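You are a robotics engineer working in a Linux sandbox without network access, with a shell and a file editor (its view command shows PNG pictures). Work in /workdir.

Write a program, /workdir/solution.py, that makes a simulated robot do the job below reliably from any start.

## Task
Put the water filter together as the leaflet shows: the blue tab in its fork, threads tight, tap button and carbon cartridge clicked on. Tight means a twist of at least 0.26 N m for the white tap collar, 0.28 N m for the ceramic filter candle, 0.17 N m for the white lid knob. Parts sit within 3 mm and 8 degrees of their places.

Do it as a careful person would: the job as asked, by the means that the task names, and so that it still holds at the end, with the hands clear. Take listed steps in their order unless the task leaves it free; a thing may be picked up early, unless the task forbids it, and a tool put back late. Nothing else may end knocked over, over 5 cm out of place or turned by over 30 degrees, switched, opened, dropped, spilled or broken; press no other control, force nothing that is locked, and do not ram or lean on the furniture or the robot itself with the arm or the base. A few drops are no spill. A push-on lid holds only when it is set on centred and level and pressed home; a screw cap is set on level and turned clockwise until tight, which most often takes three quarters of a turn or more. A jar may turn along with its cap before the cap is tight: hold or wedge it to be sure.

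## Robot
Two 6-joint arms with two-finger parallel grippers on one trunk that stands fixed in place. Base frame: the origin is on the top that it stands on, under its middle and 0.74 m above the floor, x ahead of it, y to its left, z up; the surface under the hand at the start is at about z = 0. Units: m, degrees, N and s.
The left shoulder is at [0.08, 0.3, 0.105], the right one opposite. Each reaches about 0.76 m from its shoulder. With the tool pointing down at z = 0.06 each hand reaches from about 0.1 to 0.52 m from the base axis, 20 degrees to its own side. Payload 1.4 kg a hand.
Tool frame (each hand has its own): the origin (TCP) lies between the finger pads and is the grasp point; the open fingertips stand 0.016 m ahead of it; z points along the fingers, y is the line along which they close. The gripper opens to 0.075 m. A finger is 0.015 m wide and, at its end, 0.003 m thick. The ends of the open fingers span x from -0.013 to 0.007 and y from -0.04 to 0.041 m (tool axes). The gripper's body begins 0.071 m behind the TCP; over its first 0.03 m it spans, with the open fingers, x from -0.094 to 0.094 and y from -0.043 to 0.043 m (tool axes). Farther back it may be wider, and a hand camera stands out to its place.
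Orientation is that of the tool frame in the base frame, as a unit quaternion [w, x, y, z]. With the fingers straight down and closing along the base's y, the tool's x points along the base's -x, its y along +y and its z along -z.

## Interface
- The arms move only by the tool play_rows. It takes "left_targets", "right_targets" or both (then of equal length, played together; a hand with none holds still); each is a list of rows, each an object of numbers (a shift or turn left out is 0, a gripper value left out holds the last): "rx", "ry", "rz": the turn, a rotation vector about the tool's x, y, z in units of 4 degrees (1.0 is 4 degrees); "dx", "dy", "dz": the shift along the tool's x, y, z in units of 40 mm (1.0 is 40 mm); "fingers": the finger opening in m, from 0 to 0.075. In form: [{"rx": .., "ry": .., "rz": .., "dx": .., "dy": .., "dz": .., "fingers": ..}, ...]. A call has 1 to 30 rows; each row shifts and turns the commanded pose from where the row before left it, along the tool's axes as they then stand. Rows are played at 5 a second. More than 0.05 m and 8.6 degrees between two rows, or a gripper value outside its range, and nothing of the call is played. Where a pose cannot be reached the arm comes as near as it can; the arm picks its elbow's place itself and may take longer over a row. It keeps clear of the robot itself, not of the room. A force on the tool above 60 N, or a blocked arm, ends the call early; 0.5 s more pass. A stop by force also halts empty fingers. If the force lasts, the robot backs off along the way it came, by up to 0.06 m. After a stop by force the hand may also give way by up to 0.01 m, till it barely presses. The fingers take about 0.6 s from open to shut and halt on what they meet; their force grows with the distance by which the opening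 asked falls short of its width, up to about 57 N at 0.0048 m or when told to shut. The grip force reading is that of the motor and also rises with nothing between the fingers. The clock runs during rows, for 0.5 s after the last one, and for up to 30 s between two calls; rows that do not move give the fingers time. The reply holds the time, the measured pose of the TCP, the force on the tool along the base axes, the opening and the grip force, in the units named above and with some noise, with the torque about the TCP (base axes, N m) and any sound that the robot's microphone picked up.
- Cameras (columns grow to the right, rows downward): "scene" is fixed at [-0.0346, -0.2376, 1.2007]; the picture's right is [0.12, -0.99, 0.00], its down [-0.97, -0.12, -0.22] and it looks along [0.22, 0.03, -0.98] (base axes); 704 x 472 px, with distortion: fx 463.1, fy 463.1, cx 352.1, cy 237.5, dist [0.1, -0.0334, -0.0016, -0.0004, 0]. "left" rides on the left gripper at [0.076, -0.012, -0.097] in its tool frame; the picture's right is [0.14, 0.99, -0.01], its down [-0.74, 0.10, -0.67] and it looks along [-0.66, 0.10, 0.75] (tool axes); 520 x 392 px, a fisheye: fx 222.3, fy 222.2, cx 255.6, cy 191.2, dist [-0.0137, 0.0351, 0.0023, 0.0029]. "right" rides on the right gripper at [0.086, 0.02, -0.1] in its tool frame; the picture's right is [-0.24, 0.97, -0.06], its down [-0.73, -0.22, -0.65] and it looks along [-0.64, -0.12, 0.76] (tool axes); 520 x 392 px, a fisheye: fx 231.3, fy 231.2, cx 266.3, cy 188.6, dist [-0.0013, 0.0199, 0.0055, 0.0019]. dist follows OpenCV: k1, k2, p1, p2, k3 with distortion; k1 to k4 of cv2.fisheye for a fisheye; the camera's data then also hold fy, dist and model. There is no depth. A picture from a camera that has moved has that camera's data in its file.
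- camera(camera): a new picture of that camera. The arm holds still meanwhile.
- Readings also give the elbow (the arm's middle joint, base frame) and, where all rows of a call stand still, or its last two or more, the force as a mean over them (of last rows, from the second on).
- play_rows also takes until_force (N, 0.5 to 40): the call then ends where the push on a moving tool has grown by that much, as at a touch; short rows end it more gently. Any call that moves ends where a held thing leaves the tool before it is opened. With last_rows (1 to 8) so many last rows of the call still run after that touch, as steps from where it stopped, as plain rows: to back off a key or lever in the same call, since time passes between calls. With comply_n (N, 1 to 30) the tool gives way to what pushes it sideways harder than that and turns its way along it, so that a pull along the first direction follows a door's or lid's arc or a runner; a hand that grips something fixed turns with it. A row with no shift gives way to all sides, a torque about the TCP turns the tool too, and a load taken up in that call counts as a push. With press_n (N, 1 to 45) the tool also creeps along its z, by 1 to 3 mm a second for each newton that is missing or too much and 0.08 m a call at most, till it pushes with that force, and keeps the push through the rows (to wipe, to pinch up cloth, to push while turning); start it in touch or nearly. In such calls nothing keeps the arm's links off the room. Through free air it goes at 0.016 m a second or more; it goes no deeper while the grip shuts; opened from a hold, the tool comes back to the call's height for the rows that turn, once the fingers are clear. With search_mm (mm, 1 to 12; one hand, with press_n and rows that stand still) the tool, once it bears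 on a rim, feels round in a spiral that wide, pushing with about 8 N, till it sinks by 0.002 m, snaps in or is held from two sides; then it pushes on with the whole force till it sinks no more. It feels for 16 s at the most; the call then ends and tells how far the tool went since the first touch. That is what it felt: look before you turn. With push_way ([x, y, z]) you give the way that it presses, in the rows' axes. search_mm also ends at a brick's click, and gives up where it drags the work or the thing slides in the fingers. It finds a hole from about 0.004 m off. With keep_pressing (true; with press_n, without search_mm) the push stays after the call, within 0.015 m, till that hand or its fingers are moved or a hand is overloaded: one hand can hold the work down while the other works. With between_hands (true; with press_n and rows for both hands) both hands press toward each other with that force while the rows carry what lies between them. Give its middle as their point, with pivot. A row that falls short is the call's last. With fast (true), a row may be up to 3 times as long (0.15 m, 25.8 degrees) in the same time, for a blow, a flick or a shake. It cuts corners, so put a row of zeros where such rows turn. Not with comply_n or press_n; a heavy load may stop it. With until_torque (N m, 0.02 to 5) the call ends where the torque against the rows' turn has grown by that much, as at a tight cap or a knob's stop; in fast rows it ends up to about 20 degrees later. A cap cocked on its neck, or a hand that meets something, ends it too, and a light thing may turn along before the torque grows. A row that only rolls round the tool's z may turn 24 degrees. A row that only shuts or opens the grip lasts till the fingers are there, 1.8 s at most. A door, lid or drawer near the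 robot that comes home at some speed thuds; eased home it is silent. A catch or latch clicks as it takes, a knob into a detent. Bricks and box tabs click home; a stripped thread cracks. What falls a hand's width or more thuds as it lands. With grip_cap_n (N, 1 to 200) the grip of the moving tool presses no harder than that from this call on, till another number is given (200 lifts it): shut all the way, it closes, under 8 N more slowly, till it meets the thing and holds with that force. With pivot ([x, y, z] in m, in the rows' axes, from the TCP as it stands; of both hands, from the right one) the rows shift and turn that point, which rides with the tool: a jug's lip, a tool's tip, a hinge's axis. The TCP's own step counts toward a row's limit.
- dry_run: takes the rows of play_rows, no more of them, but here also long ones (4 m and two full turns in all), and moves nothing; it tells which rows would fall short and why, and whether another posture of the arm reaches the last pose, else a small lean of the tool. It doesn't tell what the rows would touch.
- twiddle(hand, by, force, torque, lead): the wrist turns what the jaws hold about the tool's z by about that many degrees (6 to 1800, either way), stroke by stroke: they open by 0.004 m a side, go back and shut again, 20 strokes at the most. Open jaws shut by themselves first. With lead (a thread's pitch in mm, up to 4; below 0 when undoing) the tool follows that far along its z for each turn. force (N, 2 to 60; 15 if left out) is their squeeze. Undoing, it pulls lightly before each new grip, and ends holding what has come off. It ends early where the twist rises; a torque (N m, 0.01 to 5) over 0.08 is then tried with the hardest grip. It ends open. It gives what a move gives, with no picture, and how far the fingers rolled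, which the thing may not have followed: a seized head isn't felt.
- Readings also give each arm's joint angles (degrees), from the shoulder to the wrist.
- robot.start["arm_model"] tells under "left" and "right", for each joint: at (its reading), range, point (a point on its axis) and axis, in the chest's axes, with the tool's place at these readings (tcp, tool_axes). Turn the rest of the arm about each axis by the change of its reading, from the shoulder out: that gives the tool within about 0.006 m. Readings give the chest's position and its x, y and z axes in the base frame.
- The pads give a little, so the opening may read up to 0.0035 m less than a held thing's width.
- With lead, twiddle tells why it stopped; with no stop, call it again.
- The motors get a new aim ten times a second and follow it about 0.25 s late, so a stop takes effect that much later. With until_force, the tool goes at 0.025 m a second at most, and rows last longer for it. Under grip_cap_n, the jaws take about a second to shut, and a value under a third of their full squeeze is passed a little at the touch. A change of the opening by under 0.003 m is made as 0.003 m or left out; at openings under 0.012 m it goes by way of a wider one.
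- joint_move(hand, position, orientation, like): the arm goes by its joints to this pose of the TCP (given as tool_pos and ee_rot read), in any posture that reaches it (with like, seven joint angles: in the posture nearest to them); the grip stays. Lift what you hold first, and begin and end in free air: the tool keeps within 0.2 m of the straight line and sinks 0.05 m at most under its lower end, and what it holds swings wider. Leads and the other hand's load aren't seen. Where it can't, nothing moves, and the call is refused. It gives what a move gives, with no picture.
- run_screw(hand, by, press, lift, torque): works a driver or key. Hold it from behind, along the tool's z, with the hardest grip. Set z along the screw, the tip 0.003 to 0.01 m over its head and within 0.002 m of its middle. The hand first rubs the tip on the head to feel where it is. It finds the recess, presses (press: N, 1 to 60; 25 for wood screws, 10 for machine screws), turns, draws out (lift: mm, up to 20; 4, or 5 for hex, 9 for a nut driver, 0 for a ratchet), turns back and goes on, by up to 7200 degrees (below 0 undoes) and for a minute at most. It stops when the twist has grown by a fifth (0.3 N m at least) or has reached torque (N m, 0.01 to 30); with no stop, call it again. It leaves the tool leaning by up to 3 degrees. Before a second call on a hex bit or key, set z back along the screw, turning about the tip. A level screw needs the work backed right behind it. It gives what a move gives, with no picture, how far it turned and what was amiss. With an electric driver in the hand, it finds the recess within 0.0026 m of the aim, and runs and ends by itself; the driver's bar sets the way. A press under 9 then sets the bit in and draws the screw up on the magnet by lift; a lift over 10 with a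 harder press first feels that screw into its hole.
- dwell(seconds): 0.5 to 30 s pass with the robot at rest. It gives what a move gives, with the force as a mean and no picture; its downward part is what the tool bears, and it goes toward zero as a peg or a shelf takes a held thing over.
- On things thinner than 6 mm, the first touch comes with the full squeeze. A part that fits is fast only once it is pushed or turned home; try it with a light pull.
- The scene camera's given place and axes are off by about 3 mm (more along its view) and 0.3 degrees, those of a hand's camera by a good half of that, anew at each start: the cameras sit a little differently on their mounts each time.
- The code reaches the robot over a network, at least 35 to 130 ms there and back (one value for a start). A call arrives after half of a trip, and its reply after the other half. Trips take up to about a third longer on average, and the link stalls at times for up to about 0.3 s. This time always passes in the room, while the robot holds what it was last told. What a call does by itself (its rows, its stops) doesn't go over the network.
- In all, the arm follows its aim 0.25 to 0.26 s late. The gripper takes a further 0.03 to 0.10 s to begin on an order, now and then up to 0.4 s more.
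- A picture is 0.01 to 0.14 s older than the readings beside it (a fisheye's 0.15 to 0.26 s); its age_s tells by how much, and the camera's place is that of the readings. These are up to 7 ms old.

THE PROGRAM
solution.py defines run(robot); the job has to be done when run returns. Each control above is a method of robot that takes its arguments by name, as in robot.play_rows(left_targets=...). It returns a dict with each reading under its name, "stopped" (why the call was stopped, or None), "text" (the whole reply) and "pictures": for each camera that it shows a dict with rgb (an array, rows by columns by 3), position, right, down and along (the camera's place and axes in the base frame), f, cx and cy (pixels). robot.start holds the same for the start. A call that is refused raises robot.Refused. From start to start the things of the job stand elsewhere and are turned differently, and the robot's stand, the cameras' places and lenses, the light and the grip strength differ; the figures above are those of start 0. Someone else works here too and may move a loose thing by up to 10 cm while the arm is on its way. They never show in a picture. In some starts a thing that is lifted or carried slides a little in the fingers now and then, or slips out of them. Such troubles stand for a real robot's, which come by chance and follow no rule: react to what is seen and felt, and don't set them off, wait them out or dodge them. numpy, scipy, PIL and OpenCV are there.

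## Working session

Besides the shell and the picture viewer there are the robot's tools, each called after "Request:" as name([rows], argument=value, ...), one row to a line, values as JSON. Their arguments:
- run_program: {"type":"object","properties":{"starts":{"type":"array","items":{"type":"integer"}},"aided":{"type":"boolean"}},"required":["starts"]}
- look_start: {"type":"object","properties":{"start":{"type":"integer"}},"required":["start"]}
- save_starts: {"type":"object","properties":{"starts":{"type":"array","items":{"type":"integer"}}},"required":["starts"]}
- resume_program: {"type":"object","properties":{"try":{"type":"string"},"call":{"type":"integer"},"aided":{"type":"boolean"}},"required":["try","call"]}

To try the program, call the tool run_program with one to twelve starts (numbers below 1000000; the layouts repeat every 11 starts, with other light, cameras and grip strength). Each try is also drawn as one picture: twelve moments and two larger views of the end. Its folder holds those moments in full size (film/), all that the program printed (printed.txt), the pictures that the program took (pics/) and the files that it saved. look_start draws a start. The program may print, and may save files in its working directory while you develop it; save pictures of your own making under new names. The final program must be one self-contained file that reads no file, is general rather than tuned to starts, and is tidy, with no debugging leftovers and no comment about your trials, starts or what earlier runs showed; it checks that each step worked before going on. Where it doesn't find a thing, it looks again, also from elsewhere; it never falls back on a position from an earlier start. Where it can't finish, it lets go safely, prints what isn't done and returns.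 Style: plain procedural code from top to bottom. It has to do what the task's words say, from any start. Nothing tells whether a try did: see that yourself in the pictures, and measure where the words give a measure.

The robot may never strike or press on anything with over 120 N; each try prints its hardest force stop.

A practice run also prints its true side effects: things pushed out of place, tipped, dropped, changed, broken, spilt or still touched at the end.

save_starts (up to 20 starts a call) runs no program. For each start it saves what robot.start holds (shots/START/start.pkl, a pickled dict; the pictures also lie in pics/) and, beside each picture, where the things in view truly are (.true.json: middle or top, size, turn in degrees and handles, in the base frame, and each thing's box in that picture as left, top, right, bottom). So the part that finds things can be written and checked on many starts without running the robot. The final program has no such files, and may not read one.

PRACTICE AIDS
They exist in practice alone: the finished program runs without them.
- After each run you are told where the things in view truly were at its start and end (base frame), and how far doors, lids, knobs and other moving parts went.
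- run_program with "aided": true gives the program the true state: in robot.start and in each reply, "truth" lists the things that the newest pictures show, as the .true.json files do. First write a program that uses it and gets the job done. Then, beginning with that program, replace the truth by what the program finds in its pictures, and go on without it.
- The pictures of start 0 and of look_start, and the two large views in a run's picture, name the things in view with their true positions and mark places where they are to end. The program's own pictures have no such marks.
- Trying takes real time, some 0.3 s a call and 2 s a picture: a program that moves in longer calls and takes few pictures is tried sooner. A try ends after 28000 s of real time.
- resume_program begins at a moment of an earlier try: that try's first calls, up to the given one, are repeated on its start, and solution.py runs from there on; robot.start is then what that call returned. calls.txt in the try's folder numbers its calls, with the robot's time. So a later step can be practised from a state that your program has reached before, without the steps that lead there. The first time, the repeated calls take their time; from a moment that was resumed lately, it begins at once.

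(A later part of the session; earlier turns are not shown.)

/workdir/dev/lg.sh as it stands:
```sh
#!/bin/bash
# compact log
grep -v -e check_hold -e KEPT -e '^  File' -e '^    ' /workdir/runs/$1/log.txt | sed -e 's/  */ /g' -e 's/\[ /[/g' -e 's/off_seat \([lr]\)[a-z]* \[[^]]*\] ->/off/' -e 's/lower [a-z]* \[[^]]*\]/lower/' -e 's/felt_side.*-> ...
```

```bash
cd /workdir; cat src/i_plan.py src/j_hands.py
```

```text
# ---------------------------------------------------------------- choosing an arm and a grasp

def part(seat, rim, caught, height, depth, width, tilts, squeeze, aside=0.0):
    """seat: its height in the filter; rim: the height that it has to clear on its way down; caught: it has gone
    in when it is this near its seat. The fingers pinch it at this height, depth beyond the tool's point, where it
    has this width, with this squeeze, so far aside of its axis; tilts: the hand's least, best and greatest tilt."""
    return SimpleNamespace(seat=seat, rim=rim, caught=caught, height=height, depth=depth, width=width, squeeze=squeeze,
                           tilts=np.arange(tilts[0], tilts[2] + 1.0, 4), tilt=tilts[1], aside=aside, flat=height < 5)


PARTS = {
    "seal": part(71.5, 88.7, 17, 4.3, 13, 29.8, (4, 20, 40), 8),
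    "spindle": part(53.2, 88.7, 28, 52, 10.5, 9.6, (0, 20, 52), 25),
    "collar": part(77.8, 113.4, 16.3, 11, 10, 31.6, (0, 20, 40), 40),
    "button": part(104, 113.4, 7, 8, 10, 26.8, (0, 20, 40), 40),
    "mineral": part(46.5, 51.3, 2.7, 36, 11, 24.8, (-8, 10, 32), 30),
    "carbon": part(76.6, 85.8, 11.5, 18, 7, 53.6, (-8, 10, 32), 40),
    "deck": part(112.9, 127.5, 2.5, 33, 6, 16.8, (12, 30, 60), 57),
    "washer": part(132.2, 152, 11, 4.3, 13, 33.6, (8, 25, 44), 7),
    "candle": part(138, 154.2, 13, 55, 4, 37.4, (58, 64, 86), 40),
    "candle's top": part(138, 231, 0, 90, 8, 28.4, (20, 45, 68), 57),
    "sleeve": part(131.3, 231, 70, 55, 6, 45.8, (32, 45, 68), 8),
    "base's wall": part(0, 119.6, 0, 110, 7, 1.8, (8, 40, 76), 30, 82.9),
    "tank": part(125.2, 231, 2.7, 107, 7, 2.1, (36, 55, 72), 57, 82.3),
    "lid": part(234.7, 241.6, 2.7, 29, 10, 23, (24, 40, 60), 57),
    "knob": part(269.8, 281.2, 11, 21, 8, 34.6, (28, 45, 60), 40),
}
TURNS = np.arange(-180.0, 180.0, 10.0)
ROLLS = np.array([0.0, -12, 12, -24, 24])  # the turns of a grasp round a part that lies
HOVER = 36.0  # the hand looks at a thing from this far above its grasp


def grasp_of(kind, pose, turn, tilt, way=0):
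    """The tool pose for this grasp; a stack of them for an array of turns.
    way: how the hand is turned against a part that does not stand; 180 takes the other side of a wall."""
    spec = PARTS[kind]
    height = spec.height + np.clip(tilt - 48, 0, 7) * (kind in ("deck", "lid"))  # keeps the camera off the table
    pinch = pose @ shift(z=height) @ spin("x", 0 if spec.aside else way) @ spin("z", turn)
    pinch = pinch @ shift(y=-spec.aside if way else spec.aside) @ grow(1 / size_of(pose))
    toward_corner = -2 if kind == "spindle" else 0.35 * spec.depth * np.clip(tilt / (45 if spec.flat else 15), -1, 1)
    hand = pinch @ spin("y", -tilt) @ DOWN @ shift(-toward_corner, 0, -spec.depth)
    hand[..., :3, 3] -= lies(pose) * np.abs(turn)[..., None] * (16 - spec.depth) / 38 * hand[..., :3, 2]
    return hand


def open_width(kind, way=0):
    return min(PARTS[kind].width * cell.size + (30 if way % 180 else 16), 75.0)


def merits(arm, tools, lifts, opening, around):
    """How good each tool pose is, reached from so far above; -inf where it does not do."""
    joints = np.array([joints_for(arm, shift(z=lift) @ tools) for lift in lifts])
    margin = joint_margin(joints).min(0)
    able, gap = margin > 2, np.full(margin.shape, ROOM)
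    for level in joints:
        if able.any():
            gap[able] = np.minimum(gap[able], clearance(arm, level[able], opening, around))
            able &= gap > 1.5
    merit = np.minimum(gap, 12) + 0.6 * np.minimum(margin, 14) - 0.025 * norm(joints[0, ..., 4:] - (90, 0))
    for posture, within, cost in arm.shunned:
        merit -= np.where(np.abs(joints[0] - posture).max(-1) < within, cost, 0)
    return np.where(able, merit, -np.inf)


def stroke_merits(merit):
    """For each turn (last axis), how good the clockwise stroke that begins there is, and how far it can go."""
    following = np.minimum.accumulate([np.roll(merit, k, -1) for k in range(13)])
    worth = np.moveaxis(np.minimum(following, 3 * following - 26), 0, -1)[..., 3:] + 1.2 * np.arange(3, 13) - 12
    return worth.max(-1), 10.0 * (worth.argmax(-1) + 3)


def grasps(thing, pose, lifts, tilts, ways, turns):
    """The merits of the grasps of the thing at this pose, by arm, way, tilt and turn."""
    around, found = obstacles(thing), []
    for way in ways:
        tools = np.array([grasp_of(thing.kind, pose, turns, tilt, way) for tilt in tilts])
        found.append([merits(arm, tools, lifts, open_width(thing.kind, way), around) - 5 * bool(way % 180) for arm in cell.arms])
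    return np.swapaxes(found, 0, 1) - 0.15 * np.abs(turns) * lies(pose)


def choices(kind, pose, seated=False):
    """The tilts, ways and turns with which a part may be picked up; fewer if it is to be seated with that grasp."""
    spec, stands = PARTS[kind], lean(pose) < 45
    if stands:
        return spec.tilts if seated else np.r_[-40.0:48:4, 48:65:2], (0, 180) if spec.aside else (0,), TURNS
    if seated or kind == "mineral":  # from any other side, its body is in the fingers' way
        return np.arange(max(spec.tilts[0], 46), 87, 4), (0,), ROLLS
    if lies(pose):
        return np.r_[40.0:58:3, 58:125:6, 128:141:3], (0, 180, 24, -24, 156, 204), ROLLS
    return np.r_[-44.0:-24:3, 10, 25:47:3], (180,), TURNS


def pick_lifts(kind, pose):
    """The heights above its grasp at which the hand has to be clear; the fingertips may touch what the part rests on."""
    return 6 * (place_of(kind, pose)[2] > cell.errors[TABLE] + 6), HOVER


def planner(thing, pick, put, seated):
    """A function that gives the best plan to carry the thing with one grasp from the pose pick to the pose put.
    With seated, put is the thing's seat and the function takes another pose like pick; else one like put."""
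    spec, (tilts, ways, pick_turns) = PARTS[thing.kind], choices(thing.kind, pick, seated)
    put_turns, ways = (ROLLS[:1], ways) if lies(put) else (TURNS, ways[:2])
    top = (spec.rim - spec.seat) * cell.size + 14
    lifts = (top, top + 10) if thing.kind == "seal" else (3, top / 2, top)  # the seal is let go on top of the neck
    at_known = (grasps(thing, put, lifts, tilts, ways, put_turns) if seated
                else grasps(thing, pick, pick_lifts(thing.kind, pick), tilts, ways, pick_turns))
    at_known, strokes = stroke_merits(at_known) if seated and thing.kind in TWISTS else (at_known, None)
    able = at_known > -np.inf
    some = np.ix_((0, 1), able.any((0, 2, 3)), able.any((0, 1, 3)))
    ways, tilts, at_known = np.array(ways)[some[1].ravel()], tilts[some[2].ravel()], at_known[some]

    def plan(pose):
        at_pose = grasps(thing, pose, pick_lifts(thing.kind, pose), tilts, ways, pick_turns if seated else put_turns)
        picks, puts = (at_pose, at_known) if seated else (at_known, at_pose)
        picks, puts = picks[..., :, None], puts[..., None, :]
        merit = np.minimum(picks, puts) + 0.2 * picks + 0.5 * puts - 0.12 * np.abs(tilts - spec.tilt)[:, None, None].clip(0, 40)
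        if thing.kind == "deck":
            merit = np.where(np.eye(len(TURNS), dtype=bool), merit, -np.inf)
        arm, way, tilt, i, j = np.unravel_index(merit.argmax(), merit.shape)
        if merit.max() > -np.inf:
            return SimpleNamespace(arm=cell.arms[arm], way=ways[way], tilt=tilts[tilt], pick=pick_turns[i], put=put_turns[j],
                                   stroke=strokes is not None and strokes[some][arm, way, tilt, j], merit=merit.max())

    return plan if able.any() else lambda pose: None


def free_places(thing, angle=None, away_from=()):
    """Poses on the bare table where the thing could be set down, leaning by the angle or as it does now:
    between the arms, or away from these things."""
    if angle is None:
        angle = min(LEANS.get(thing.kind, (0,)), key=lambda angle: abs(angle - lean(thing.pose)))
    radius, _, height = thing.shape[0]["high"]
    radius = (np.hypot(radius, height / 2) if angle % 180 else 100 if thing.kind == "deck" else radius) * cell.size
    bare = cv2.distanceTransform(np.uint8(cell.bare), cv2.DIST_L2, 5)[::10, ::10] * PITCH
    places = MAP[::10, ::10] + cell.errors[TABLE] * UP
    others = [it for it in cell.things if it is not thing]
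    gaps = [norm(places[..., :2] - footprint(it)[0]) - footprint(it)[1] - 30 * (lies(it.pose) or it is cell.base) for it in others]
    room = np.min([bare] + gaps + [distances(STAND, places + 20 * UP, 200.0)], 0) - radius
    reach = np.max([norm(places - arm.foot[:3, 3]) for arm in cell.arms], 0)
    reach = -np.min([norm(places - it.pose[:3, 3]) for it in away_from], 0).clip(0, 400) if away_from else reach
    merit = np.where((room > 14) & (places[..., 0] > 120), np.minimum(room, 60) - 0.3 * reach, -np.inf)
    while merit.max() > -np.inf:
        place = places[np.unravel_index(merit.argmax(), merit.shape)]
        merit[norm(places - place) < 55] = -np.inf
        for turn in range(0, 360, 45) if angle % 180 or thing.kind == "deck" else (0,):
            yield resting(thing.kind, place, turn, angle)


def stopovers(thing, goal, angle):
    """Ways to the goal by a place where the thing is set down, leaning by the angle or as it does now:
    each its merit, the thing, the first plan and that place. For a part on its head, the first plan is enough."""
    best = -np.inf
    for count, pose in enumerate(free_places(thing, angle)):
        if not count:
            from_here, to_goal = planner(thing, thing.pose, pose, False), planner(thing, pose, goal, True)
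        first = from_here(pose)
        second = first and (to_goal(pose) or lean(thing.pose) > 135 and SimpleNamespace(merit=0))
        if second:
            merit = 0.6 * min(first.merit, second.merit) + 0.2 * (first.merit + second.merit) - 8
            best = max(best, merit)
            yield merit, thing, first, pose
        if count > 200 or best + count / 6 > 20:
            break


def clearing(thing):
    """The move of a neighbour that is in the way of the hand: that neighbour, the plan and its new place; or None."""
    def ease():
        return max(grasps(thing, thing.pose, pick_lifts(thing.kind, thing.pose), *choices(thing.kind, thing.pose)).max(), 0)

    hindered, others = ease(), [it for it in cell.things if it is not thing and it is not cell.base and not it.stopovers]
    for neighbour in sorted(others, key=lambda it: norm(footprint(it)[0] - footprint(thing)[0]) - footprint(it)[1])[:4]:
        cell.things.remove(neighbour)
        helps = ease() > hindered + 4
        cell.things.append(neighbour)
        from_here = helps and planner(neighbour, neighbour.pose, neighbour.pose, False)
        for pose in free_places(neighbour, None, (thing, cell.base)) if helps else ():
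            if (plan := from_here(pose)) and plan.merit > 20:
                return neighbour, plan, pose


def next_carry(kind, goal):
    """The best next move to get a part of this kind to the goal: a thing, and the plan and the stopover if there are any.
    Parts that are hard to get at are fetched out first, while the filter is still low."""
    ways = []
    for thing in [thing for thing in cell.things if thing.kind == kind]:
        if lies(thing.pose) and PARTS[kind].flat:
            continue
        plan = lean(thing.pose) < 135 and planner(thing, thing.pose, goal, True)(thing.pose)
        options = [(plan.merit, thing, plan, None)] if plan else []
        if thing.stopovers < 4 and not (plan and plan.merit > 15):
            stand_up = lies(thing.pose) and kind not in ("spindle", "candle")
            options += stopovers(thing, goal, 104) if lean(thing.pose) > 135 else stopovers(thing, goal, 0) if stand_up else []
            options += [] if options and lean(thing.pose) > 135 else stopovers(thing, goal, None)
        if all(way[2].merit < 8 for way in options) and (way := clearing(thing)):
            return way
        ways += sorted(options, key=lambda way: way[0])[-1:]
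    if not ways:
        return thing, None, None
    return max(ways, key=lambda way: way[0] + 100 * (way[3] is not None and way[2].merit < 18))[1:]


def best_drag(thing):
    """The best way to drag a small part into the open with shut fingers on its top: the arm, the tool's pose
    against the part's place, and the shift; or None."""
    around, points, place = obstacles(thing), apply(thing.pose, skin(thing.shape)), place_of(thing.kind, thing.pose)
    hands = np.concatenate([tool_at((points[:, 2].max() - place[2] - 3) * UP, TURNS[::2], tilt) @ spin("z", roll) @ shift(-4, 0, -16)
                            for tilt in (5, 20, 35, 50, 65) for roll in (0, -45, 45, -90, 90)])

    def room(way):
        across = 0.5 * abs(way @ thing.pose[:3, 2]) * PARTS[thing.kind].flat  # a ring on its edge is tipped over
        nearer = -0.1 * max(norm(place + way - arm.foot[:3, 3]) for arm in cell.arms)
        return sum(distances(around, points + share * way).min() for share in (0.15, 0.3, 0.5, 1)) + across + nearer

    found = []
    for way in sorted(circle(55, 0, 24), key=room)[-9:]:
        for arm in cell.arms:
            merit = np.min([merits(arm, shift(*place + share * way) @ hands, (2, 20), 0, around) for share in (0, 0.5, 1)], 0)
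            merit += 0.15 * room(way) - 8 * hands[:, 2, 2]
            found.append((merit.max(), arm, hands[merit.argmax()], way))
    merit, *best = max(found, key=lambda each: each[0])
    return best if merit > -np.inf and thing.shape[0]["high"][0] < 60 else None


def best_hand(tools, tilts, lifts, opening, strokes):
    """The best arm, tilt and turn for work at the tool poses tools(turn, tilt), and how far it can turn from there."""
    found, around = [], obstacles(cell.base) + placed(cell.built, cell.base.pose)
    for arm in cell.arms:
        near = norm(true_tool(arm)[:3, 3] - tools(0, tilts[0])[:3, 3]) < 120
        merit = merits(arm, np.array([tools(TURNS, tilt) for tilt in tilts]), lifts, opening, around)
        merit, stroke = stroke_merits(merit) if strokes else (merit, np.zeros(merit.shape))
        merit += 5 * near - 0.1 * np.abs(np.array(tilts) - 20)[:, None]
        i, j = np.unravel_index(merit.argmax(), merit.shape)
        found.append((merit[i, j], arm, tilts[i], TURNS[j], stroke[i, j]))
    best = max(found, key=lambda each: each[0])
    if best[0] == -np.inf:
        raise Trouble("no hand gets there")
    return best[1:]


def seat_of(kind, stud=0):
    """Where a part belongs, in the base's axes."""
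    if kind in ("seal", "spindle", "collar", "button"):
        return shift(0, TAP_Y, PARTS[kind].seat)
    if kind in ("washer", "candle", "sleeve"):
        return shift(*cell.studs[stud], PARTS[kind].seat)
    return shift(z=PARTS[kind].seat)


# ---------------------------------------------------------------- picking up and setting down

STIFFNESS = np.radians([350, 350, 350, 15, 15, 12]) * 1000  # of the joints, in N mm a degree


def push_way(arm, way=-UP):
    """This direction of the room in the axes of the arm's rows."""
    here, there = links(arm, joints_for(arm, np.array([shift(*way * step) @ true_tool(arm) for step in (0, 10)])))[3]
    step = (inv(here) @ there)[:3, 3]
    return (step / norm(step)).tolist()


def press(arm, force, rows):
    """Goes down till the hand pushes with this light force. Gives how far it sank."""
    before = true_tool(arm)[2, 3]
    play(arm, [row()] * rows, press_n=force, push_way=push_way(arm))
    return before - true_tool(arm)[2, 3]


def strain(arm, joints, point, force):
    """By how much the soft joints give at these readings, when the hand pushes on the point with this force."""
    held = apply(inv(true_tool(arm, joints)), point)
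    return np.degrees(force @ slopes_of(lambda q: apply(true_tool(arm, q), held), joints)) / STIFFNESS


def bear(arm, point, force, turns, way=-UP, **options):
    """Pushes squarely on the point while the hand swings round it through these turns; the push stays on.
    The joints are sent on by as much as they give. Tells whether a torque ended the swing."""
    joints = joints_for(arm, shift(*point) @ spin("z", np.array(turns, float)) @ shift(*-point) @ true_tool(arm))
    strained = np.clip([q + strain(arm, q, point, force * way / norm(way)) for q in joints], LOW, HIGH)
    stopped = play(arm, rows_through(arm, strained), press_n=force - 2.5, push_way=push_way(arm, way), **options)
    arm.strain = 0.0 if stopped else strained[-1] - joints[-1]
    return stopped


def lower(arm, goal, force=4):
    """Lets the hand down gently to the goal's height, or till it rests. Gives how far above the goal it ends."""
    for _ in range(6):
        left = true_tool(arm)[2, 3] - goal[2, 3]
        rows = int(np.clip(left / 2 + 3, 4, 30))
        sunk = press(arm, force, rows)
        if left - sunk < 0.5 or sunk < 0.2 * rows:
            break
    return true_tool(arm)[2, 3] - goal[2, 3]


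def grip(arm, kind, slanting=False):
    set_fingers(arm, 0, 4, grip_cap_n=PARTS[kind].squeeze)
    if not (-19 if PARTS[kind].flat else -7) < arm.opening - PARTS[kind].width * cell.size < (22 if slanting else 4):
        raise Trouble(f"the fingers missed the {kind}")


def go_above(thing, plan):
    """Takes the hand above its grasp, by eye. Tells whether the plan still holds there."""
    arm, planned = plan.arm, thing.pose

    def above(height):
        return shift(z=height) @ grasp_of(thing.kind, thing.pose, plan.pick, plan.tilt, plan.way)

    park(other(arm))
    travel(arm, above(HOVER), open_width(thing.kind, plan.way))
    watch(thing, 8)
    for count in range(4):
        view, cell.last_seen = snap(arm), place_of(thing.kind, thing.pose)
        found = locate(view, thing)
        rival = not count and thing.kind in LEANS and examine(view, thing, place_of(thing.kind, thing.pose), 5 if found else 15)
        if rival and rival.score > max(GOOD - 0.05, found.score + 0.08 if found else 0):  # it rests another way
            thing.pose = rival.pose
            return False
        if not found:
            cell.things.remove(thing)
            cell.mistaken.append(thing)
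            raise Lost(f"the {thing.kind} is not where it was seen")
        off = offset_of(inv(planned) @ thing.pose)
        if norm(off[:3]) > (16 if plan.merit > 20 else 6) or norm(off[3:]) > 8:
            return False
        if norm(true_tool(arm)[:2, 3] - above(0)[:2, 3]) < 4:
            break
        move(arm, above(HOVER * 0.8))
    return not barred(arm, above(0))


def take(thing, plan):
    """Goes down on the thing from above it, grips it and lifts it. For a flat thing, the fingers feel for the table."""
    arm, spec = plan.arm, PARTS[thing.kind]
    aim = grasp = grasp_of(thing.kind, thing.pose, plan.pick, plan.tilt, plan.way)
    if spec.flat and thing is not cell.loose:
        move(arm, shift(z=4) @ grasp, 8.0)
        aim = shift(z=lower(arm, shift(z=-6) @ grasp, 3) - 6) @ grasp
        if norm((true_tool(arm) - aim)[:3, 3]) > 1.2:
            hop(arm, aim)
    else:
        move(arm, grasp, 8.0)
        settle(arm, grasp @ shift(z=2 * spec.flat), 0.8)
    off = offset_of(inv(true_tool(arm)) @ aim)
    thing.hold = nudge(off * (1, 0, 1, 0, 1, 0)) @ inv(grasp) @ thing.pose @ spin("z", plan.pick)
    thing.grasped = thing.hold = thing.hold @ spin("z", -plan.pick * (thing.kind == "deck"))
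    grip(arm, thing.kind, plan.way % 180)
    arm.load = thing
    rise(arm, HOVER)
    if not holds(arm):
        raise Lost(f"the {thing.kind} did not come along")


def holds(arm):
    """Whether the hand still has its load. A thin wall is not felt between the fingers, so it has to show."""
    spec = arm.load and PARTS[arm.load.kind]
    if spec and not (check_hold(snap(arm)) if spec.aside else arm.opening > 0.3 * spec.width):
        lose(arm.load)
    return bool(arm.load)


def let_go(arm, height=HOVER):
    set_fingers(arm, arm.opening + 13, 3)
    arm.load = None
    rise(arm, height)


def set_down(arm, pose, turn):
    """Sets the load down on the table at this pose, with the hand at this turn round it."""
    thing = arm.load
    for _ in range(2):
        goal = pose @ spin("z", turn * (thing.kind != "deck")) @ inv(thing.hold)
        travel(arm, shift(z=25) @ goal)
        before = thing.hold
        check_hold(snap(arm))
        if norm(offset_of(inv(before) @ thing.hold)) < 4:
            break
    lower(arm, shift(z=-5) @ goal)
    thing.pose, thing.stopovers = pose, thing.stopovers + 1
    let_go(arm)
    view = snap(arm)
    if lies(pose) and (found := examine(view, thing, place_of(thing.kind, pose), 10)) and found.score > LEAST:
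        thing.pose = found.pose
    watch(thing, 3)
    locate(view, thing)


def drag(thing):
    """Drags a part out of a corner, if the fingertips get there."""
    cell.last_seen, cell.mistaken = place_of(thing.kind, thing.pose), cell.mistaken + [thing]
    if not (plan := best_drag(thing)):
        return
    arm, hand, way = plan
    park(other(arm))
    travel(arm, shift(*place_of(thing.kind, thing.pose) + 20 * UP) @ hand, 0)
    watch(thing, 5)
    if locate(snap(arm), thing):
        start = shift(*place_of(thing.kind, thing.pose)) @ hand
        settle(arm, shift(z=12) @ start, 1)
        lower(arm, shift(z=-6) @ start, 2)
        path = joints_for(arm, line(true_tool(arm), shift(*way) @ true_tool(arm), 3.0))
        play(arm, rows_through(arm, path), press_n=2, push_way=push_way(arm))
        rise(arm, HOVER)


def fetch(kind, goal):
    """Picks up a part of this kind so that it can be put at the goal, by way of a stopover if need be."""
    for _ in range(12):
        if not any(thing.kind == kind for thing in cell.things):
            raise Lost(f"no {kind} is to be seen")
        thing, plan, stopover = next_carry(kind, goal)
        if not plan:
            drag(thing)
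            raise Lost(f"the {lose(thing)} lay where no hand could grip it")
        if stopover is None and not plan.arm.calibrated:
            calibrate(plan.arm)
        if go_above(thing, plan):
            take(thing, plan)
            if stopover is None:
                return plan
            set_down(plan.arm, stopover, plan.put)
    raise Trouble(f"the {kind} cannot be picked up")
```

```bash
cd /workdir; cat src/k_build.py
```

```text
# ---------------------------------------------------------------- building the filter

# the twist that is tight, the push while tightening, and the degrees after which the thread must have run out
TWISTS = {"collar": (0.26, 9, 1200), "candle": (0.28, 24, 1200), "knob": (0.17, 18, 1900)}
WIDE, CLICKING = ("deck", "tank", "lid"), ("button", "carbon")
CLICKS = (20, 28, 35, 42, 47.5)
PUSHES = {"button": (6, CLICKS), "carbon": (6, CLICKS), "seal": (22.6, (8, 11, 15, 20, 26)), "spindle": (0, (6,)),
          "washer": (18, (7, 12)), "sleeve": (40, (6, 9))}  # the opening of the fingers that push a part home, and the forces


def seated(arm, seat):
    """The tool's pose with its load in the seat."""
    return cell.base.pose @ seat @ inv(arm.load.hold)


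def load_offset(arm, seat, joints=None):
    """How the load stands off the seat: a shift and a turn in the seat's axes."""
    return offset_of(inv(cell.base.pose @ seat) @ true_tool(arm, joints) @ arm.load.hold)


def off_seat(arm, seat):
    """Looks how the load stands off the seat."""
    if not check_hold(see_base(arm)):
        raise Trouble(f"the {arm.load.kind} does not show in the fingers")
    return load_offset(arm, seat)


def align(arm, seat, height):
    """Brings the load to this height above the seat, by eye. A small part in a leaning hand slides ahead
    when it lands, so it is brought in a little short."""
    bottom = (true_tool(arm) @ arm.load.hold)[:3, 3]
    giving = true_tool(arm, arm.joints - strain(arm, arm.joints, bottom, -5 * UP)) @ arm.load.hold
    slide = (inv(cell.base.pose @ seat)[:3, :3] @ (giving[:3, 3] - bottom))[:2]
    seat = seat @ shift(*-0.3 * slide * max(1 - 6 / norm(slide), 0) * (arm.load.kind in TWISTS))
    for count, gain in enumerate((1, 1, 0.6, 0.5)):
        off = off_seat(arm, seat)
        if count and norm(off[:2]) < 0.7 and norm(off[3:]) < 1 and (arm.load.kind != "deck" or abs(off[5]) < 0.3):
            break
        hop(arm, shift(z=height + 3 * (count == 0)) @ seated(arm, seat @ shift(*off[:2] * (1 - gain))))


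def goes_in(offs):
    """For offsets from a seat (x, y, turn): the chances that the part's rim, and that the deck's tab, go in."""
    return expit(5 - 4.5 * norm(offs[..., :2])), expit(5 - 4.5 * np.abs(offs[..., 1] + 1.7 * offs[..., 2]))


def felt_side(arm, seat, free_force, free_torque):
    """Toward which side a wide load is off, by where it bears on the rim: a vector in the seat's axes."""
    lever = (true_tool(arm) - true_tool(arm) @ arm.load.hold)[:3, 3]
    force = arm.force - free_force
    bears = np.cross(UP, 1000 * (arm.torque - free_torque) + np.cross(lever, force)) / max(force[2], 2)
    side = (inv(cell.base.pose @ seat)[:3, :3] @ bears)[:2] / max(norm(bears), 60)
    return side * (-1 if arm.load.kind == "tank" else 1)


def peck(arm, seat):
    """Sets the load down again and again, each time where it is likeliest to go in, till it does."""
    kind, spec = arm.load.kind, PARTS[arm.load.kind]
    counts = np.array([1, 1, kind == "deck"])
    rng = np.random.default_rng(len(arm.shunned))
    errors = rng.standard_t(4, (2000, 3)) * (1.0, 1.0, 0.5) * counts  # that the eye may make
    belief = np.ones(len(errors))
    for _ in range(16):
        before, free = arm.joints, (arm.force, arm.torque)
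        if lower(arm, seated(arm, seat)) < 0.75 * spec.caught * cell.size and norm(load_offset(arm, seat)[:2]) < 5:
            return
        side, off = felt_side(arm, seat, *free) * (kind in WIDE), off_seat(arm, seat)
        if off[2] < spec.caught and norm(off[:2]) > 7:
            raise Trouble(f"the {kind} slid past its place")
        if off[2] < spec.caught:
            return
        place, rests = cell.base.pose @ seat, off[[0, 1, 5]] * counts
        landed = load_offset(arm, seat, before)[[0, 1, 5]] * counts
        offs = np.linspace(landed, rests, 7)[1:, None] + errors
        rim, tab = goes_in(offs)
        belief *= 1.15 - (rim * tab ** counts[2]).max(0)
        belief *= np.exp(2 * ((1 - rim[-1]) * (offs[-1, :, :2] @ side) / norm(offs[-1, :, :2]) + counts[2] * rim[-1] * side[0]))
        aims = -rng.choice(errors, 300, p=belief / belief.sum())
        rim, tab = goes_in(aims[:, None] + errors)
        x, y, turn = aims[((rim * tab ** counts[2]) @ belief).argmax()] - (0.7 * landed + 0.3 * rests)
        hop(arm, place @ shift(x, y, 7) @ spin("z", turn) @ inv(place) @ true_tool(arm))
    arm.shunned.append((arm.joints, 20, 10))
    raise Trouble(f"the {kind} does not go into its place")


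def put_in(arm, seat):
    """Lowers the load into its place, as far as it goes with a light push."""
    spec = PARTS[arm.load.kind]
    height = (spec.rim - spec.seat) * cell.size + 4
    travel(arm, shift(z=height + 9) @ seated(arm, seat))
    if arm.load.kind == "tank":  # it passes the candles with room to spare, and the deck shows only from lower down
        settle(arm, shift(z=height + 9) @ seated(arm, seat), 2)
        height = 10
        if press(arm, 4, 30) < 65:
            raise Lost("the tank does not pass the candles")
    align(arm, seat, height)
    if arm.load.kind != "seal":
        return peck(arm, seat)
    lower(arm, seated(arm, seat), 2)  # it is squashed in the fingers, so it is laid on top of the neck and let spring back
    play(arm, [row(fingers=opening) for opening in np.arange(arm.opening, 31 * cell.size, 3.1)[1:] for _ in range(2)])


def fingertips(seat):
    """A function that gives the tool's pose with its fingertips at a height above the seat."""
    return lambda turn, tilt, height=0: (cell.base.pose @ seat @ spin("z", turn) @ shift(z=height) @ grow(1 / cell.size)
                                         @ spin("y", -tilt) @ DOWN @ shift(-5.5, 0, -16))


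def start_seal(seat):
    """Works the seal onto the top of the tap's neck. The tap's body is as wide as the seal, so fingers that shut
    on it bring the seal to the middle. Then they press it level with the neck's top."""
    tips, wide = fingertips(seat), PARTS["seal"].width * cell.size + 8
    arm, tilt, turn, stroke = best_hand(tips, (8, 14, 20, 28), (-6, 15, 36), wide, True)
    turns = turn - np.linspace(0, min(stroke, 100), 3)
    park(other(arm))
    travel(arm, tips(turn, tilt, 36), wide)
    if askew(seat_fit(see_base(arm), "seal", seat)):
        return
    for turn in turns:
        move(arm, tips(turn, tilt, -6) @ shift(3), 8)
        play(arm, [row(fingers=0)] * 3 + [row(fingers=wide)] * 2, grip_cap_n=5)
    for turn in turns[::-2]:
        rise(arm, tips(turn, tilt, 34)[2, 3] - true_tool(arm)[2, 3])
        move(arm, tips(turn, tilt, 34))
        set_fingers(arm, 19 * cell.size, 3, grip_cap_n=200)
        if askew(seat_fit(see_base(arm), "seal", seat)):
            break
        hop(arm, tips(turn, tilt, 28))
        lower(arm, tips(turn, tilt, 16), 4)
    rise(arm, 20)


def push_home(kind, seat):
    """Pushes the part down with the fingertips, harder and harder; one that clicks on, till it clicks. Gives the arm."""
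    opening, forces = PUSHES[kind]
    tips, start = fingertips(seat @ shift(z=SHAPES[kind][0]["high"][2])), PARTS[kind].caught + 4
    arm, tilt, turn, _ = best_hand(tips, (8, 14, 20, 28, 36, 44), (0, start + 12), opening + 3, False)
    park(other(arm))
    travel(arm, tips(turn, tilt, start + 12))
    if askew(seat_fit(see_base(arm), kind, seat)):
        return arm
    set_fingers(arm, opening * cell.size, 3, grip_cap_n=200)
    settle(arm, tips(turn, tilt, start), 0.4)
    inward = -apply(cell.base.pose, seat[:3, 3] * (1, 1, 0)) + cell.base.pose[:3, 3]
    if lower(arm, tips(turn, tilt), 5) > 8 and kind == "seal":  # a fingertip rests on the neck
        play(arm, [row(fingers=arm.opening + 3.1)] * 12, press_n=4, push_way=push_way(arm))
        lower(arm, tips(turn, tilt), 5)
    for force in forces:
        bear(arm, apply(true_tool(arm), (5.5, 0, 16)), force, [0] * 5, inward / 650 - UP)
        if clicked() or kind not in CLICKING and true_tool(arm)[2, 3] < tips(turn, tilt, 1)[2, 3]:
            break
    rise(arm, HOVER)
    set_fingers(arm, 45, 2)
    return arm


def clicked():
    return "snap" in cell.heard or "click" in cell.heard


def twist(arm, kind, seat, degrees, firmly=False):
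    """Turns the part in the fingers clockwise, by this much at most. Tells whether it is tight now.
    For the last bit, or all the way if firmly, the hand bears down hard, so that nothing turns along."""
    tight, hard_push, _ = TWISTS[kind]
    start, push = true_tool(arm), hard_push if firmly else 7
    centre = np.r_[apply(cell.base.pose, seat[:3, 3])[:2], apply(start, (0, 0, 8))[2]]
    bear(arm, centre, push, [0])
    if not bear(arm, centre, push, np.linspace(0, -degrees, int(degrees / 7.5) + 2)[1:], until_torque=0.55 * tight):
        return False
    for count in range(20):
        felt = (arm.torque + np.cross(true_tool(arm)[:3, 3] - centre, arm.force) / 1000)[2]
        wanting = 1.4 * tight + 0.05 - felt
        if count and wanting < 0:
            return True
        if -offset_of(true_tool(arm) @ inv(start))[5] > degrees - 4 or count > 3 and felt < 0.6 * tight:
            break
        bear(arm, centre, hard_push, [-np.clip(1 + 10 * wanting, 1.5, 3.5) * (count > 0)] * 3)
    return False


def wall_grasp(arm, around):
    """The arm's best pinch on the base's wall, well clear of the shape around: its turn, tilt and way; or None."""
    options = [(tilt, way) for tilt in PARTS["base's wall"].tilts for way in (0, 180)]
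    tools = np.array([grasp_of("base's wall", cell.base.pose, TURNS, tilt, way) for tilt, way in options])
    merit = merits(arm, tools, (0, HOVER), 30, obstacles() + around)
    merit += 0.05 * norm(tools[..., :3, 3] - apply(cell.base.pose, (0, TAP_Y, 0)))
    i, j = np.unravel_index(merit.argmax(), merit.shape)
    return (TURNS[j], *options[i]) if merit.max() > 12 else None


def hold_base(arm, around):
    """The arm holds the base by its wall, so that it cannot swing round its tap."""
    if not (pinch := wall_grasp(arm, around)):
        return park(arm)
    if not arm.calibrated:
        calibrate(arm)
    travel(arm, shift(z=HOVER) @ grasp_of("base's wall", cell.base.pose, *pinch), 30)
    see_base(arm)
    move(arm, shift(z=HOVER * 0.8) @ grasp_of("base's wall", cell.base.pose, *pinch))
    settle(arm, grasp_of("base's wall", cell.base.pose, *pinch), 1)
    grip(arm, "base's wall")


def screw(kind, seat):
    """Screws the part down, stroke by stroke, till it is tight. Gives the arm."""
    name = "candle's top" if kind == "candle" else kind
    width = PARTS[name].width * cell.size

    def grasp(turn, tilt, height=3):
        return grasp_of(name, cell.base.pose @ seat @ shift(z=height), turn, tilt)

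    arm, tilt, turn, stroke = best_hand(grasp, PARTS[name].tilts, (0, 20), width + 14, True)
    if kind == "collar":
        postures = joints_for(arm, grasp(turn - np.linspace(0, stroke, 4), tilt, 15))
        hold_base(other(arm), sum((arm_shape(arm, joints) for joints in postures), []))
    else:
        park(other(arm))
    travel(arm, grasp(turn, tilt, 30), width + 14)
    before = cell.base.pose
    for done in np.arange(0, TWISTS[kind][2] + 900, stroke):
        loosen(BASE, (1, 1, 1))
        see_base(arm)
        dragged = -offset_of(inv(before) @ cell.base.pose)[5]
        if dragged > 40:
            break
        rows = rows_through(arm, joints_for(arm, line(true_tool(arm), grasp(turn, tilt), 8.0)))
        play(arm, rows + [row(), row(fingers=width - 8)], grip_cap_n=200)
        if not width - 5 < arm.opening < width + 4:
            raise Trouble(f"the fingers missed the {kind}")
        if twist(arm, kind, seat, stroke, dragged > 8 or done > TWISTS[kind][2]):
            for hand in (arm, other(arm)) if kind == "collar" else (arm,):
                let_go(hand)
            return arm
        rows, arm.strain = easing(arm) + [row(fingers=width + 14)], 0.0
        back = offset_of(grasp(turn, tilt) @ inv(true_tool(arm)))[5]
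        turns = np.linspace(turn - back, turn, int(abs(back) / 14) + 2)[1:]
        play(arm, rows + rows_through(arm, joints_for(arm, grasp(turns, tilt, 4)), pace=1.8), fast=True)
    rise(arm, HOVER)
    raise Trouble(f"the {kind} does not get tight")


def present(view, kind, found, screen):
    """Whether a fit on the filter is borne out: by its colour, or because the edges that the part would hide don't show."""
    if PARTS[kind].flat:
        return coloured(view, kind, found.pose, screen)
    edges = visible_edges(view, cell.built, cell.base.pose, screen)
    behind = hidden(placed(SHAPES[kind], found.pose), apply(cell.base.pose, edges[0]), view.pose[:3, 3])
    return found.score > agreement(view, [each[behind] for each in edges], cell.base.pose) + 0.08


def seat_fit(view, kind, seat):
    """How far the part sits off its seat, as a shift and a turn; None if it shows neither there nor stuck above it."""
    screen, best, most = screen_for(view, cell.base) + placed(cell.built, cell.base.pose), None, LEAST
    spread = np.array([1.0, 1.0, 3, 1.5, 1.5, 3 if kind == "deck" else 0.01] if kind in WIDE else [0.7, 0.7, 4, 3, 3, 0.01])
    guesses = [shift(z=height) for height in np.arange(0, PARTS[kind].caught + 3, 9)]
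    guesses += [spin("z", turn) @ shift(4.5, 0, 13) @ spin("y", 48) @ spin("z", -turn) for turn in TURNS[::4] if kind == "seal"]
    for number, guess in enumerate(guesses):
        found = fit(view, SHAPES[kind], cell.base.pose @ seat @ guess, spread * (2, 2, 1, 3, 3, 1) ** np.sign(number), screen)
        off, merit = offset_of(inv(cell.base.pose @ seat) @ found.pose), found.score - 0.08 * (number > 0)
        if merit > most and off[2] > -6 and present(view, kind, found, screen):
            best, most = off, merit
    return best


def seat_check(arm, kind, seat):
    loosen(BASE, (1.5, 1.5, 1))
    view = snap(arm)
    locate(view, cell.base)
    return seat_fit(view, kind, seat)


def askew(off):
    return off is not None and norm(off[3:5]) > 28


def sits(off):
    return off is not None and abs(off[2]) < 2.4 and norm(off[3:5]) < 7


def inspect(kind, seat, arm=None):
    """Looks how the part sits: from where this arm is, and unless it sits well, from two other sides."""
    tips = fingertips(seat @ shift(z=SHAPES[kind][0]["high"][2] + PARTS[kind].caught + 14))
    show_on_filter(kind, seat)
    offs = [seat_check(arm, kind, seat)] if arm else []
    if not any(map(sits, offs)):
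        with suppress(Trouble):
            arm, tilt, turn, stroke = best_hand(tips, (20, 32, 44, 56, 68), (0,), 45, True)
            park(other(arm))
            for turn in (turn, turn - stroke):
                travel(arm, tips(turn, tilt), 45)
                offs.append(seat_check(arm, kind, seat))
    offs = [off for off in offs if off is not None]
    return np.median(offs, 0) if offs else None


def show_on_filter(kind=None, seat=None):
    """Gives the filter the shape of what is built, and of a part that rests on it still loose."""
    loose = placed(SHAPES[kind], seat @ shift(z=0 if cell.loose.fast else 3)) if kind else []
    cell.base.shape, cell.base.cover = cell.built + loose, loose * (kind in WIDE)
    cell.base.face = cell.built[cell.covered:] + loose * (kind in TWISTS)


def add_to_filter(kind, seat, off):
    """From now on the part belongs to the filter's shape. What comes on a wide part goes by where that part lies."""
    if kind in WIDE:
        play_in_seat = shift(*off[:2]) @ spin("z", off[5])
        cell.base.pose, cell.built = cell.base.pose @ play_in_seat, placed(cell.built, inv(play_in_seat))
    cell.covered = len(cell.built) if kind in ("deck", "lid") else cell.covered
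    cell.built = cell.built + placed(SHAPES[kind], seat)
    cell.fitted, cell.loose = cell.fitted + [kind], None
    show_on_filter()


def place(kind, seat):
    """Brings a part to its seat and lets go of it, after a first stroke if it is one to screw on. Gives the arm."""
    plan = fetch(kind, cell.base.pose @ seat)
    arm, cell.heard = plan.arm, ""
    loosen(BASE, (0.4, 0.4, 0.15))
    put_in(arm, seat @ spin("z", plan.put * (kind != "deck")))
    cell.things.remove(arm.load)
    cell.loose, arm.load = arm.load, None
    cell.loose.fast = twist(arm, kind, seat, plan.stroke) if kind in TWISTS else kind in CLICKING and clicked()
    show_on_filter(kind, seat)
    let_go(arm)
    return arm


def take_off(seat, off):
    """Takes a part that sits badly off the filter again."""
    thing = cell.loose
    thing.pose, thing.fast = cell.base.pose @ seat @ nudge([*off[:3], *off[3:] * 42 / max(norm(off[3:]), 42)]), False
    show_on_filter()
    plan = planner(thing, thing.pose, cell.base.pose @ seat, True)(thing.pose)
    if plan and thing.kind not in TWISTS:
        park(other(plan.arm))
        travel(plan.arm, shift(z=HOVER) @ grasp_of(thing.kind, thing.pose, plan.pick, plan.tilt, plan.way), open_width(thing.kind))
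        take(thing, plan)
        cell.things.append(thing)
        cell.loose = None


def fasten(kind, seat, arm):
    """Screws or clicks the part on, or pushes it down if it sticks, and checks that it sits in its place."""
    thing, clicks = cell.loose, kind in CLICKING
    for count in range(3):
        if kind in TWISTS and not thing.fast:
            arm, thing.fast = screw(kind, seat), True
        elif kind in PUSHES and not thing.fast and (count or clicks or kind == "seal"):
            if kind == "seal":
                start_seal(seat)
            arm, thing.fast = push_home(kind, seat), clicks and clicked()
        off = inspect(kind, seat, arm)
        if thing.fast and (off is None or off[2] < 4) or sits(off) and (not clicks or count == 2):
            return add_to_filter(kind, seat, off)
        if off is None:
            raise Lost(f"the {kind} does not show in its place")
        if kind not in PUSHES or askew(off):
            break
    take_off(seat, off)
    raise Trouble(f"the {kind} did not sit well")
```

```bash
cd /workdir; cat dev/st.sh dev/tr.sh; dev/tr.sh 064_start20 064_start21; dev/st.sh 064_start20 10 170 | head -70
```

```text
#!/bin/bash
# compact log of one step: run step width
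/workdir/dev/lg.sh $1 ${3:-150} | awk -v s="=== STEP $2 " 'index($0,"=== STEP"){p=index($0,s)} p'
#!/bin/bash
# troubles only
for r in "$@"; do echo "## $r"; grep -E '^[a-z]+: |FAILED|END|^real|Error|left the tool' /workdir/runs/$r/log.txt | sed -e 's/  */ /g' | cut -c1-130; done
## 064_start20
candle: the left arm does not reach there
candle: the fingers missed the candle
candle: the fingers missed the candle
[654|1162] FAILED candle Trouble('the candle could not be fitted')
candle: the left arm was stopped on its way
candle: no free way for the left arm
candle: the left arm was stopped on its way
[717|1345] FAILED candle Trouble('the candle could not be fitted')
candle: the filter's base is not where it was seen
candle: the right arm was stopped on its way
candle: there is no room to set the candle down
[760|1435] FAILED candle Trouble('the candle could not be fitted')
real 2043 cpu 248 {'play_rows': [300, 688, 780], 'camera': [172, 119, 0], 'dry_run': [13, 6, 0], 'play_rows+press': [125, 384, 211
## 064_start21
seal: no seal is to be seen
seal: the seal did not sit well
mineral: the mineral does not go into its place
mineral: the mineral does not go into its place
mineral: the mineral does not go into its place
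[601|1089] FAILED mineral Trouble('the mineral could not be fitted')
washer: the washer is not where it was seen
washer: the washer did not sit well
knob: no free way for the left arm
knob: no free way for the left arm
knob: no free way for the left arm
[1226|2318] FAILED knob Trouble('the knob could not be fitted')
[1230|2325] >> heard: thud, thud | stopped in row 3 (left hand): the held thing left the tool; the commanded pose is now the measu
real 4057 cpu 299 {'play_rows': [391, 1035, 1054], 'camera': [286, 206, 0], 'dry_run': [26, 18, 0], 'play_rows+press': [145, 1053,
[607|1045] === STEP 10 ('candle', 0)
[607|1045] next_carry candle [369.2 208.1 127.8] -> (candle[454. 211. 13.] plan(left w0 t58 12>140 s120.0 m20) None)
[609|1050] examine view candle[451. 214. 13.] [456. 169.3 -5.1] 5 -> fit(0.68 v0.4 l90)
candle: the left arm does not reach there
[615|1065] survey (base candle) -> (view) missing []
[615|1065] next_carry candle [369.4 207.9 127.8] -> (candle[343. -200. 13.] plan(right w0 t70 12>-160 s90.0 m17) None)
[618|1079] examine view candle[347. -201. 13.] [339.9 -156.6 -5.3] 5 -> fit(0.65 v0.2 l90)
[619|1079] barred right [339.5 -144.2 19.6] -> False
[619|1079] go_above candle[347. -201. 13.] plan(right w0 t70 12>-160 s90.0 m17) -> True
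[624|1089] grip right candle 0 -> None F[-0.7 -0.4 -0.1] T[-0.03, 0.0, -0.02] o35.8 z19.3
[627|1094] off [-0.1 5.3 24.3 1.2 2.5 1.5]
[629|1097] off [-0.5 0.1 20.3 0.8 -0.1 -0.1]
[631|1102] lower -> 8.1 F[2.1 1.6 4.3] T[-0.51, 0.04, -0.05] o35.8 z192.8
[631|1102] IN by readings [2.3 0.3 8.6 0.1 -1.3 0.7]
[632|1103] bear 7 0 moved [-0.4 0.4 -2.8] [-0.3 0.1 -0.4] F[-2.8 -2.1 5.5] T[-0.04, 0.05, 0.03] o35.8 z190.0 
[633|1108] bear 7 -90.0 moved [-1.4 -0.3 0.7] [-0.3 -0.2 -89.5] F[-4.2 -7.2 5.3] T[0.31, -0.32, 0.04] o35.8 z190.7 
[635|1111] best_hand fn [20. 24. 28. 32. 36. 40. 44. 48. 52. 56. 60. 64. 68.] (0 20) 41.3 True -> (left 48.0 130.0 100.0)
[638|1122] part 0.76 [-0.3 -0.1 9.9 0.1 0. ] base [334.3 232. -5.5] -95.0 [([336.0, 225.0, 123.0], -95.0), ([372.0, 211.0, 180.0], -177.0)]
candle: the fingers missed the candle
[646|1137] survey (base) -> (view) missing ['candle']
[646|1137] best_hand fn (20 32 44 56 68) (0) 45 True -> (left 56 130.0 100.0)
[649|1146] seat_check left candle [22.6 39.1 138. ] -> [-0.1 -0. 9.6 0.2 0.1 0. ]
[651|1152] seat_check left candle [22.6 39.1 138. ] -> [-0.1 0.2 10. 0.4 -0.3 -0. ]
[651|1152] best_hand fn [20. 24. 28. 32. 36. 40. 44. 48. 52. 56. 60. 64. 68.] (0 20) 41.3 True -> (left 48.0 130.0 100.0)
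[653|1159] part 0.76 [-0.1 0.1 9.9 0. 0.2] base [333.4 233. -5.5] -95.0 [([335.0, 225.0, 123.0], -95.0), ([372.0, 212.0, 180.0], -176.0)]
candle: the fingers missed the candle
[654|1162] FAILED candle Trouble('the candle could not be fitted')
```

```bash
cd /workdir; cat dev/lg.sh; awk '/^\[60[7-9]\||^\[61[0-1]\||^\[63[5-9]\||^\[64[0-1]\||^\[65[2-4]\|/' runs/064_start20/log.txt | sed -e 's/  */ /g' | cut -c1-260; sed -n 636,642p runs/064_start20/calls.txt | cut -c1-400
```

```text
#!/bin/bash
# compact log
grep -v -e check_hold -e KEPT -e '^  File' -e '^    ' /workdir/runs/$1/log.txt | sed -e 's/  */ /g' -e 's/\[ /[/g' -e 's/off_seat \([lr]\)[a-z]* \[[^]]*\] ->/off/' -e 's/lower [a-z]* \[[^]]*\]/lower/' -e 's/felt_side.*->/side/' -e 's/array//g' | cut -c1-${2:-170}
[607|1045] seat_check left washer [ 22.6 -39.1 132.2] -> [ 0.2 0.1 0. 0.1 -0. -0. ]
[607|1045] base est [333.2 232.4 -5. ] -94.1 size 0.963 true [311. 230. 54.] tilt 0 yaw -95.0 [-0.008, 0.117] [(array([296., 217., 123.]), 0, 170.0, [0.121, 0.126]), (array([339., 279., 123.]), 0, -38.0, [0.121, 0.126]), (array([371., 211., 123.]), 0, 73.0, [0
[607|1045] KEPT s10.pkl
[607|1045] === STEP 10 ('candle', 0)
[607|1045] next_carry candle [369.2 208.1 127.8] -> (candle[454. 211. 13.] plan(left w0 t58 12>140 s120.0 m20) None)
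[609|1050] examine view candle[451. 214. 13.] [456. 169.3 -5.1] 5 -> fit(0.68 v0.4 l90)
[635|1111] KEPT p10.pkl
[635|1111] best_hand fn [20. 24. 28. 32. 36. 40. 44. 48. 52. 56. 60. 64. 68.] (0 20) 41.3 True -> (left 48.0 130.0 100.0)
[638|1122] part 0.76 [-0.3 -0.1 9.9 0.1 0. ] base [334.3 232. -5.5] -95.0 [([336.0, 225.0, 123.0], -95.0), ([372.0, 211.0, 180.0], -177.0)]
[653|1159] part 0.76 [-0.1 0.1 9.9 0. 0.2] base [333.4 233. -5.5] -95.0 [([335.0, 225.0, 123.0], -95.0), ([372.0, 212.0, 180.0], -176.0)]
[654|1162] FAILED candle Trouble('the candle could not be fitted')
636 1117.2 s play_rows
637 1122.0 s play_rows
638 1122.1 s camera
639 1124.8 s play_rows
640 1126.3 s play_rows
641 1127.7 s play_rows
642 1129.1 s play_rows
```

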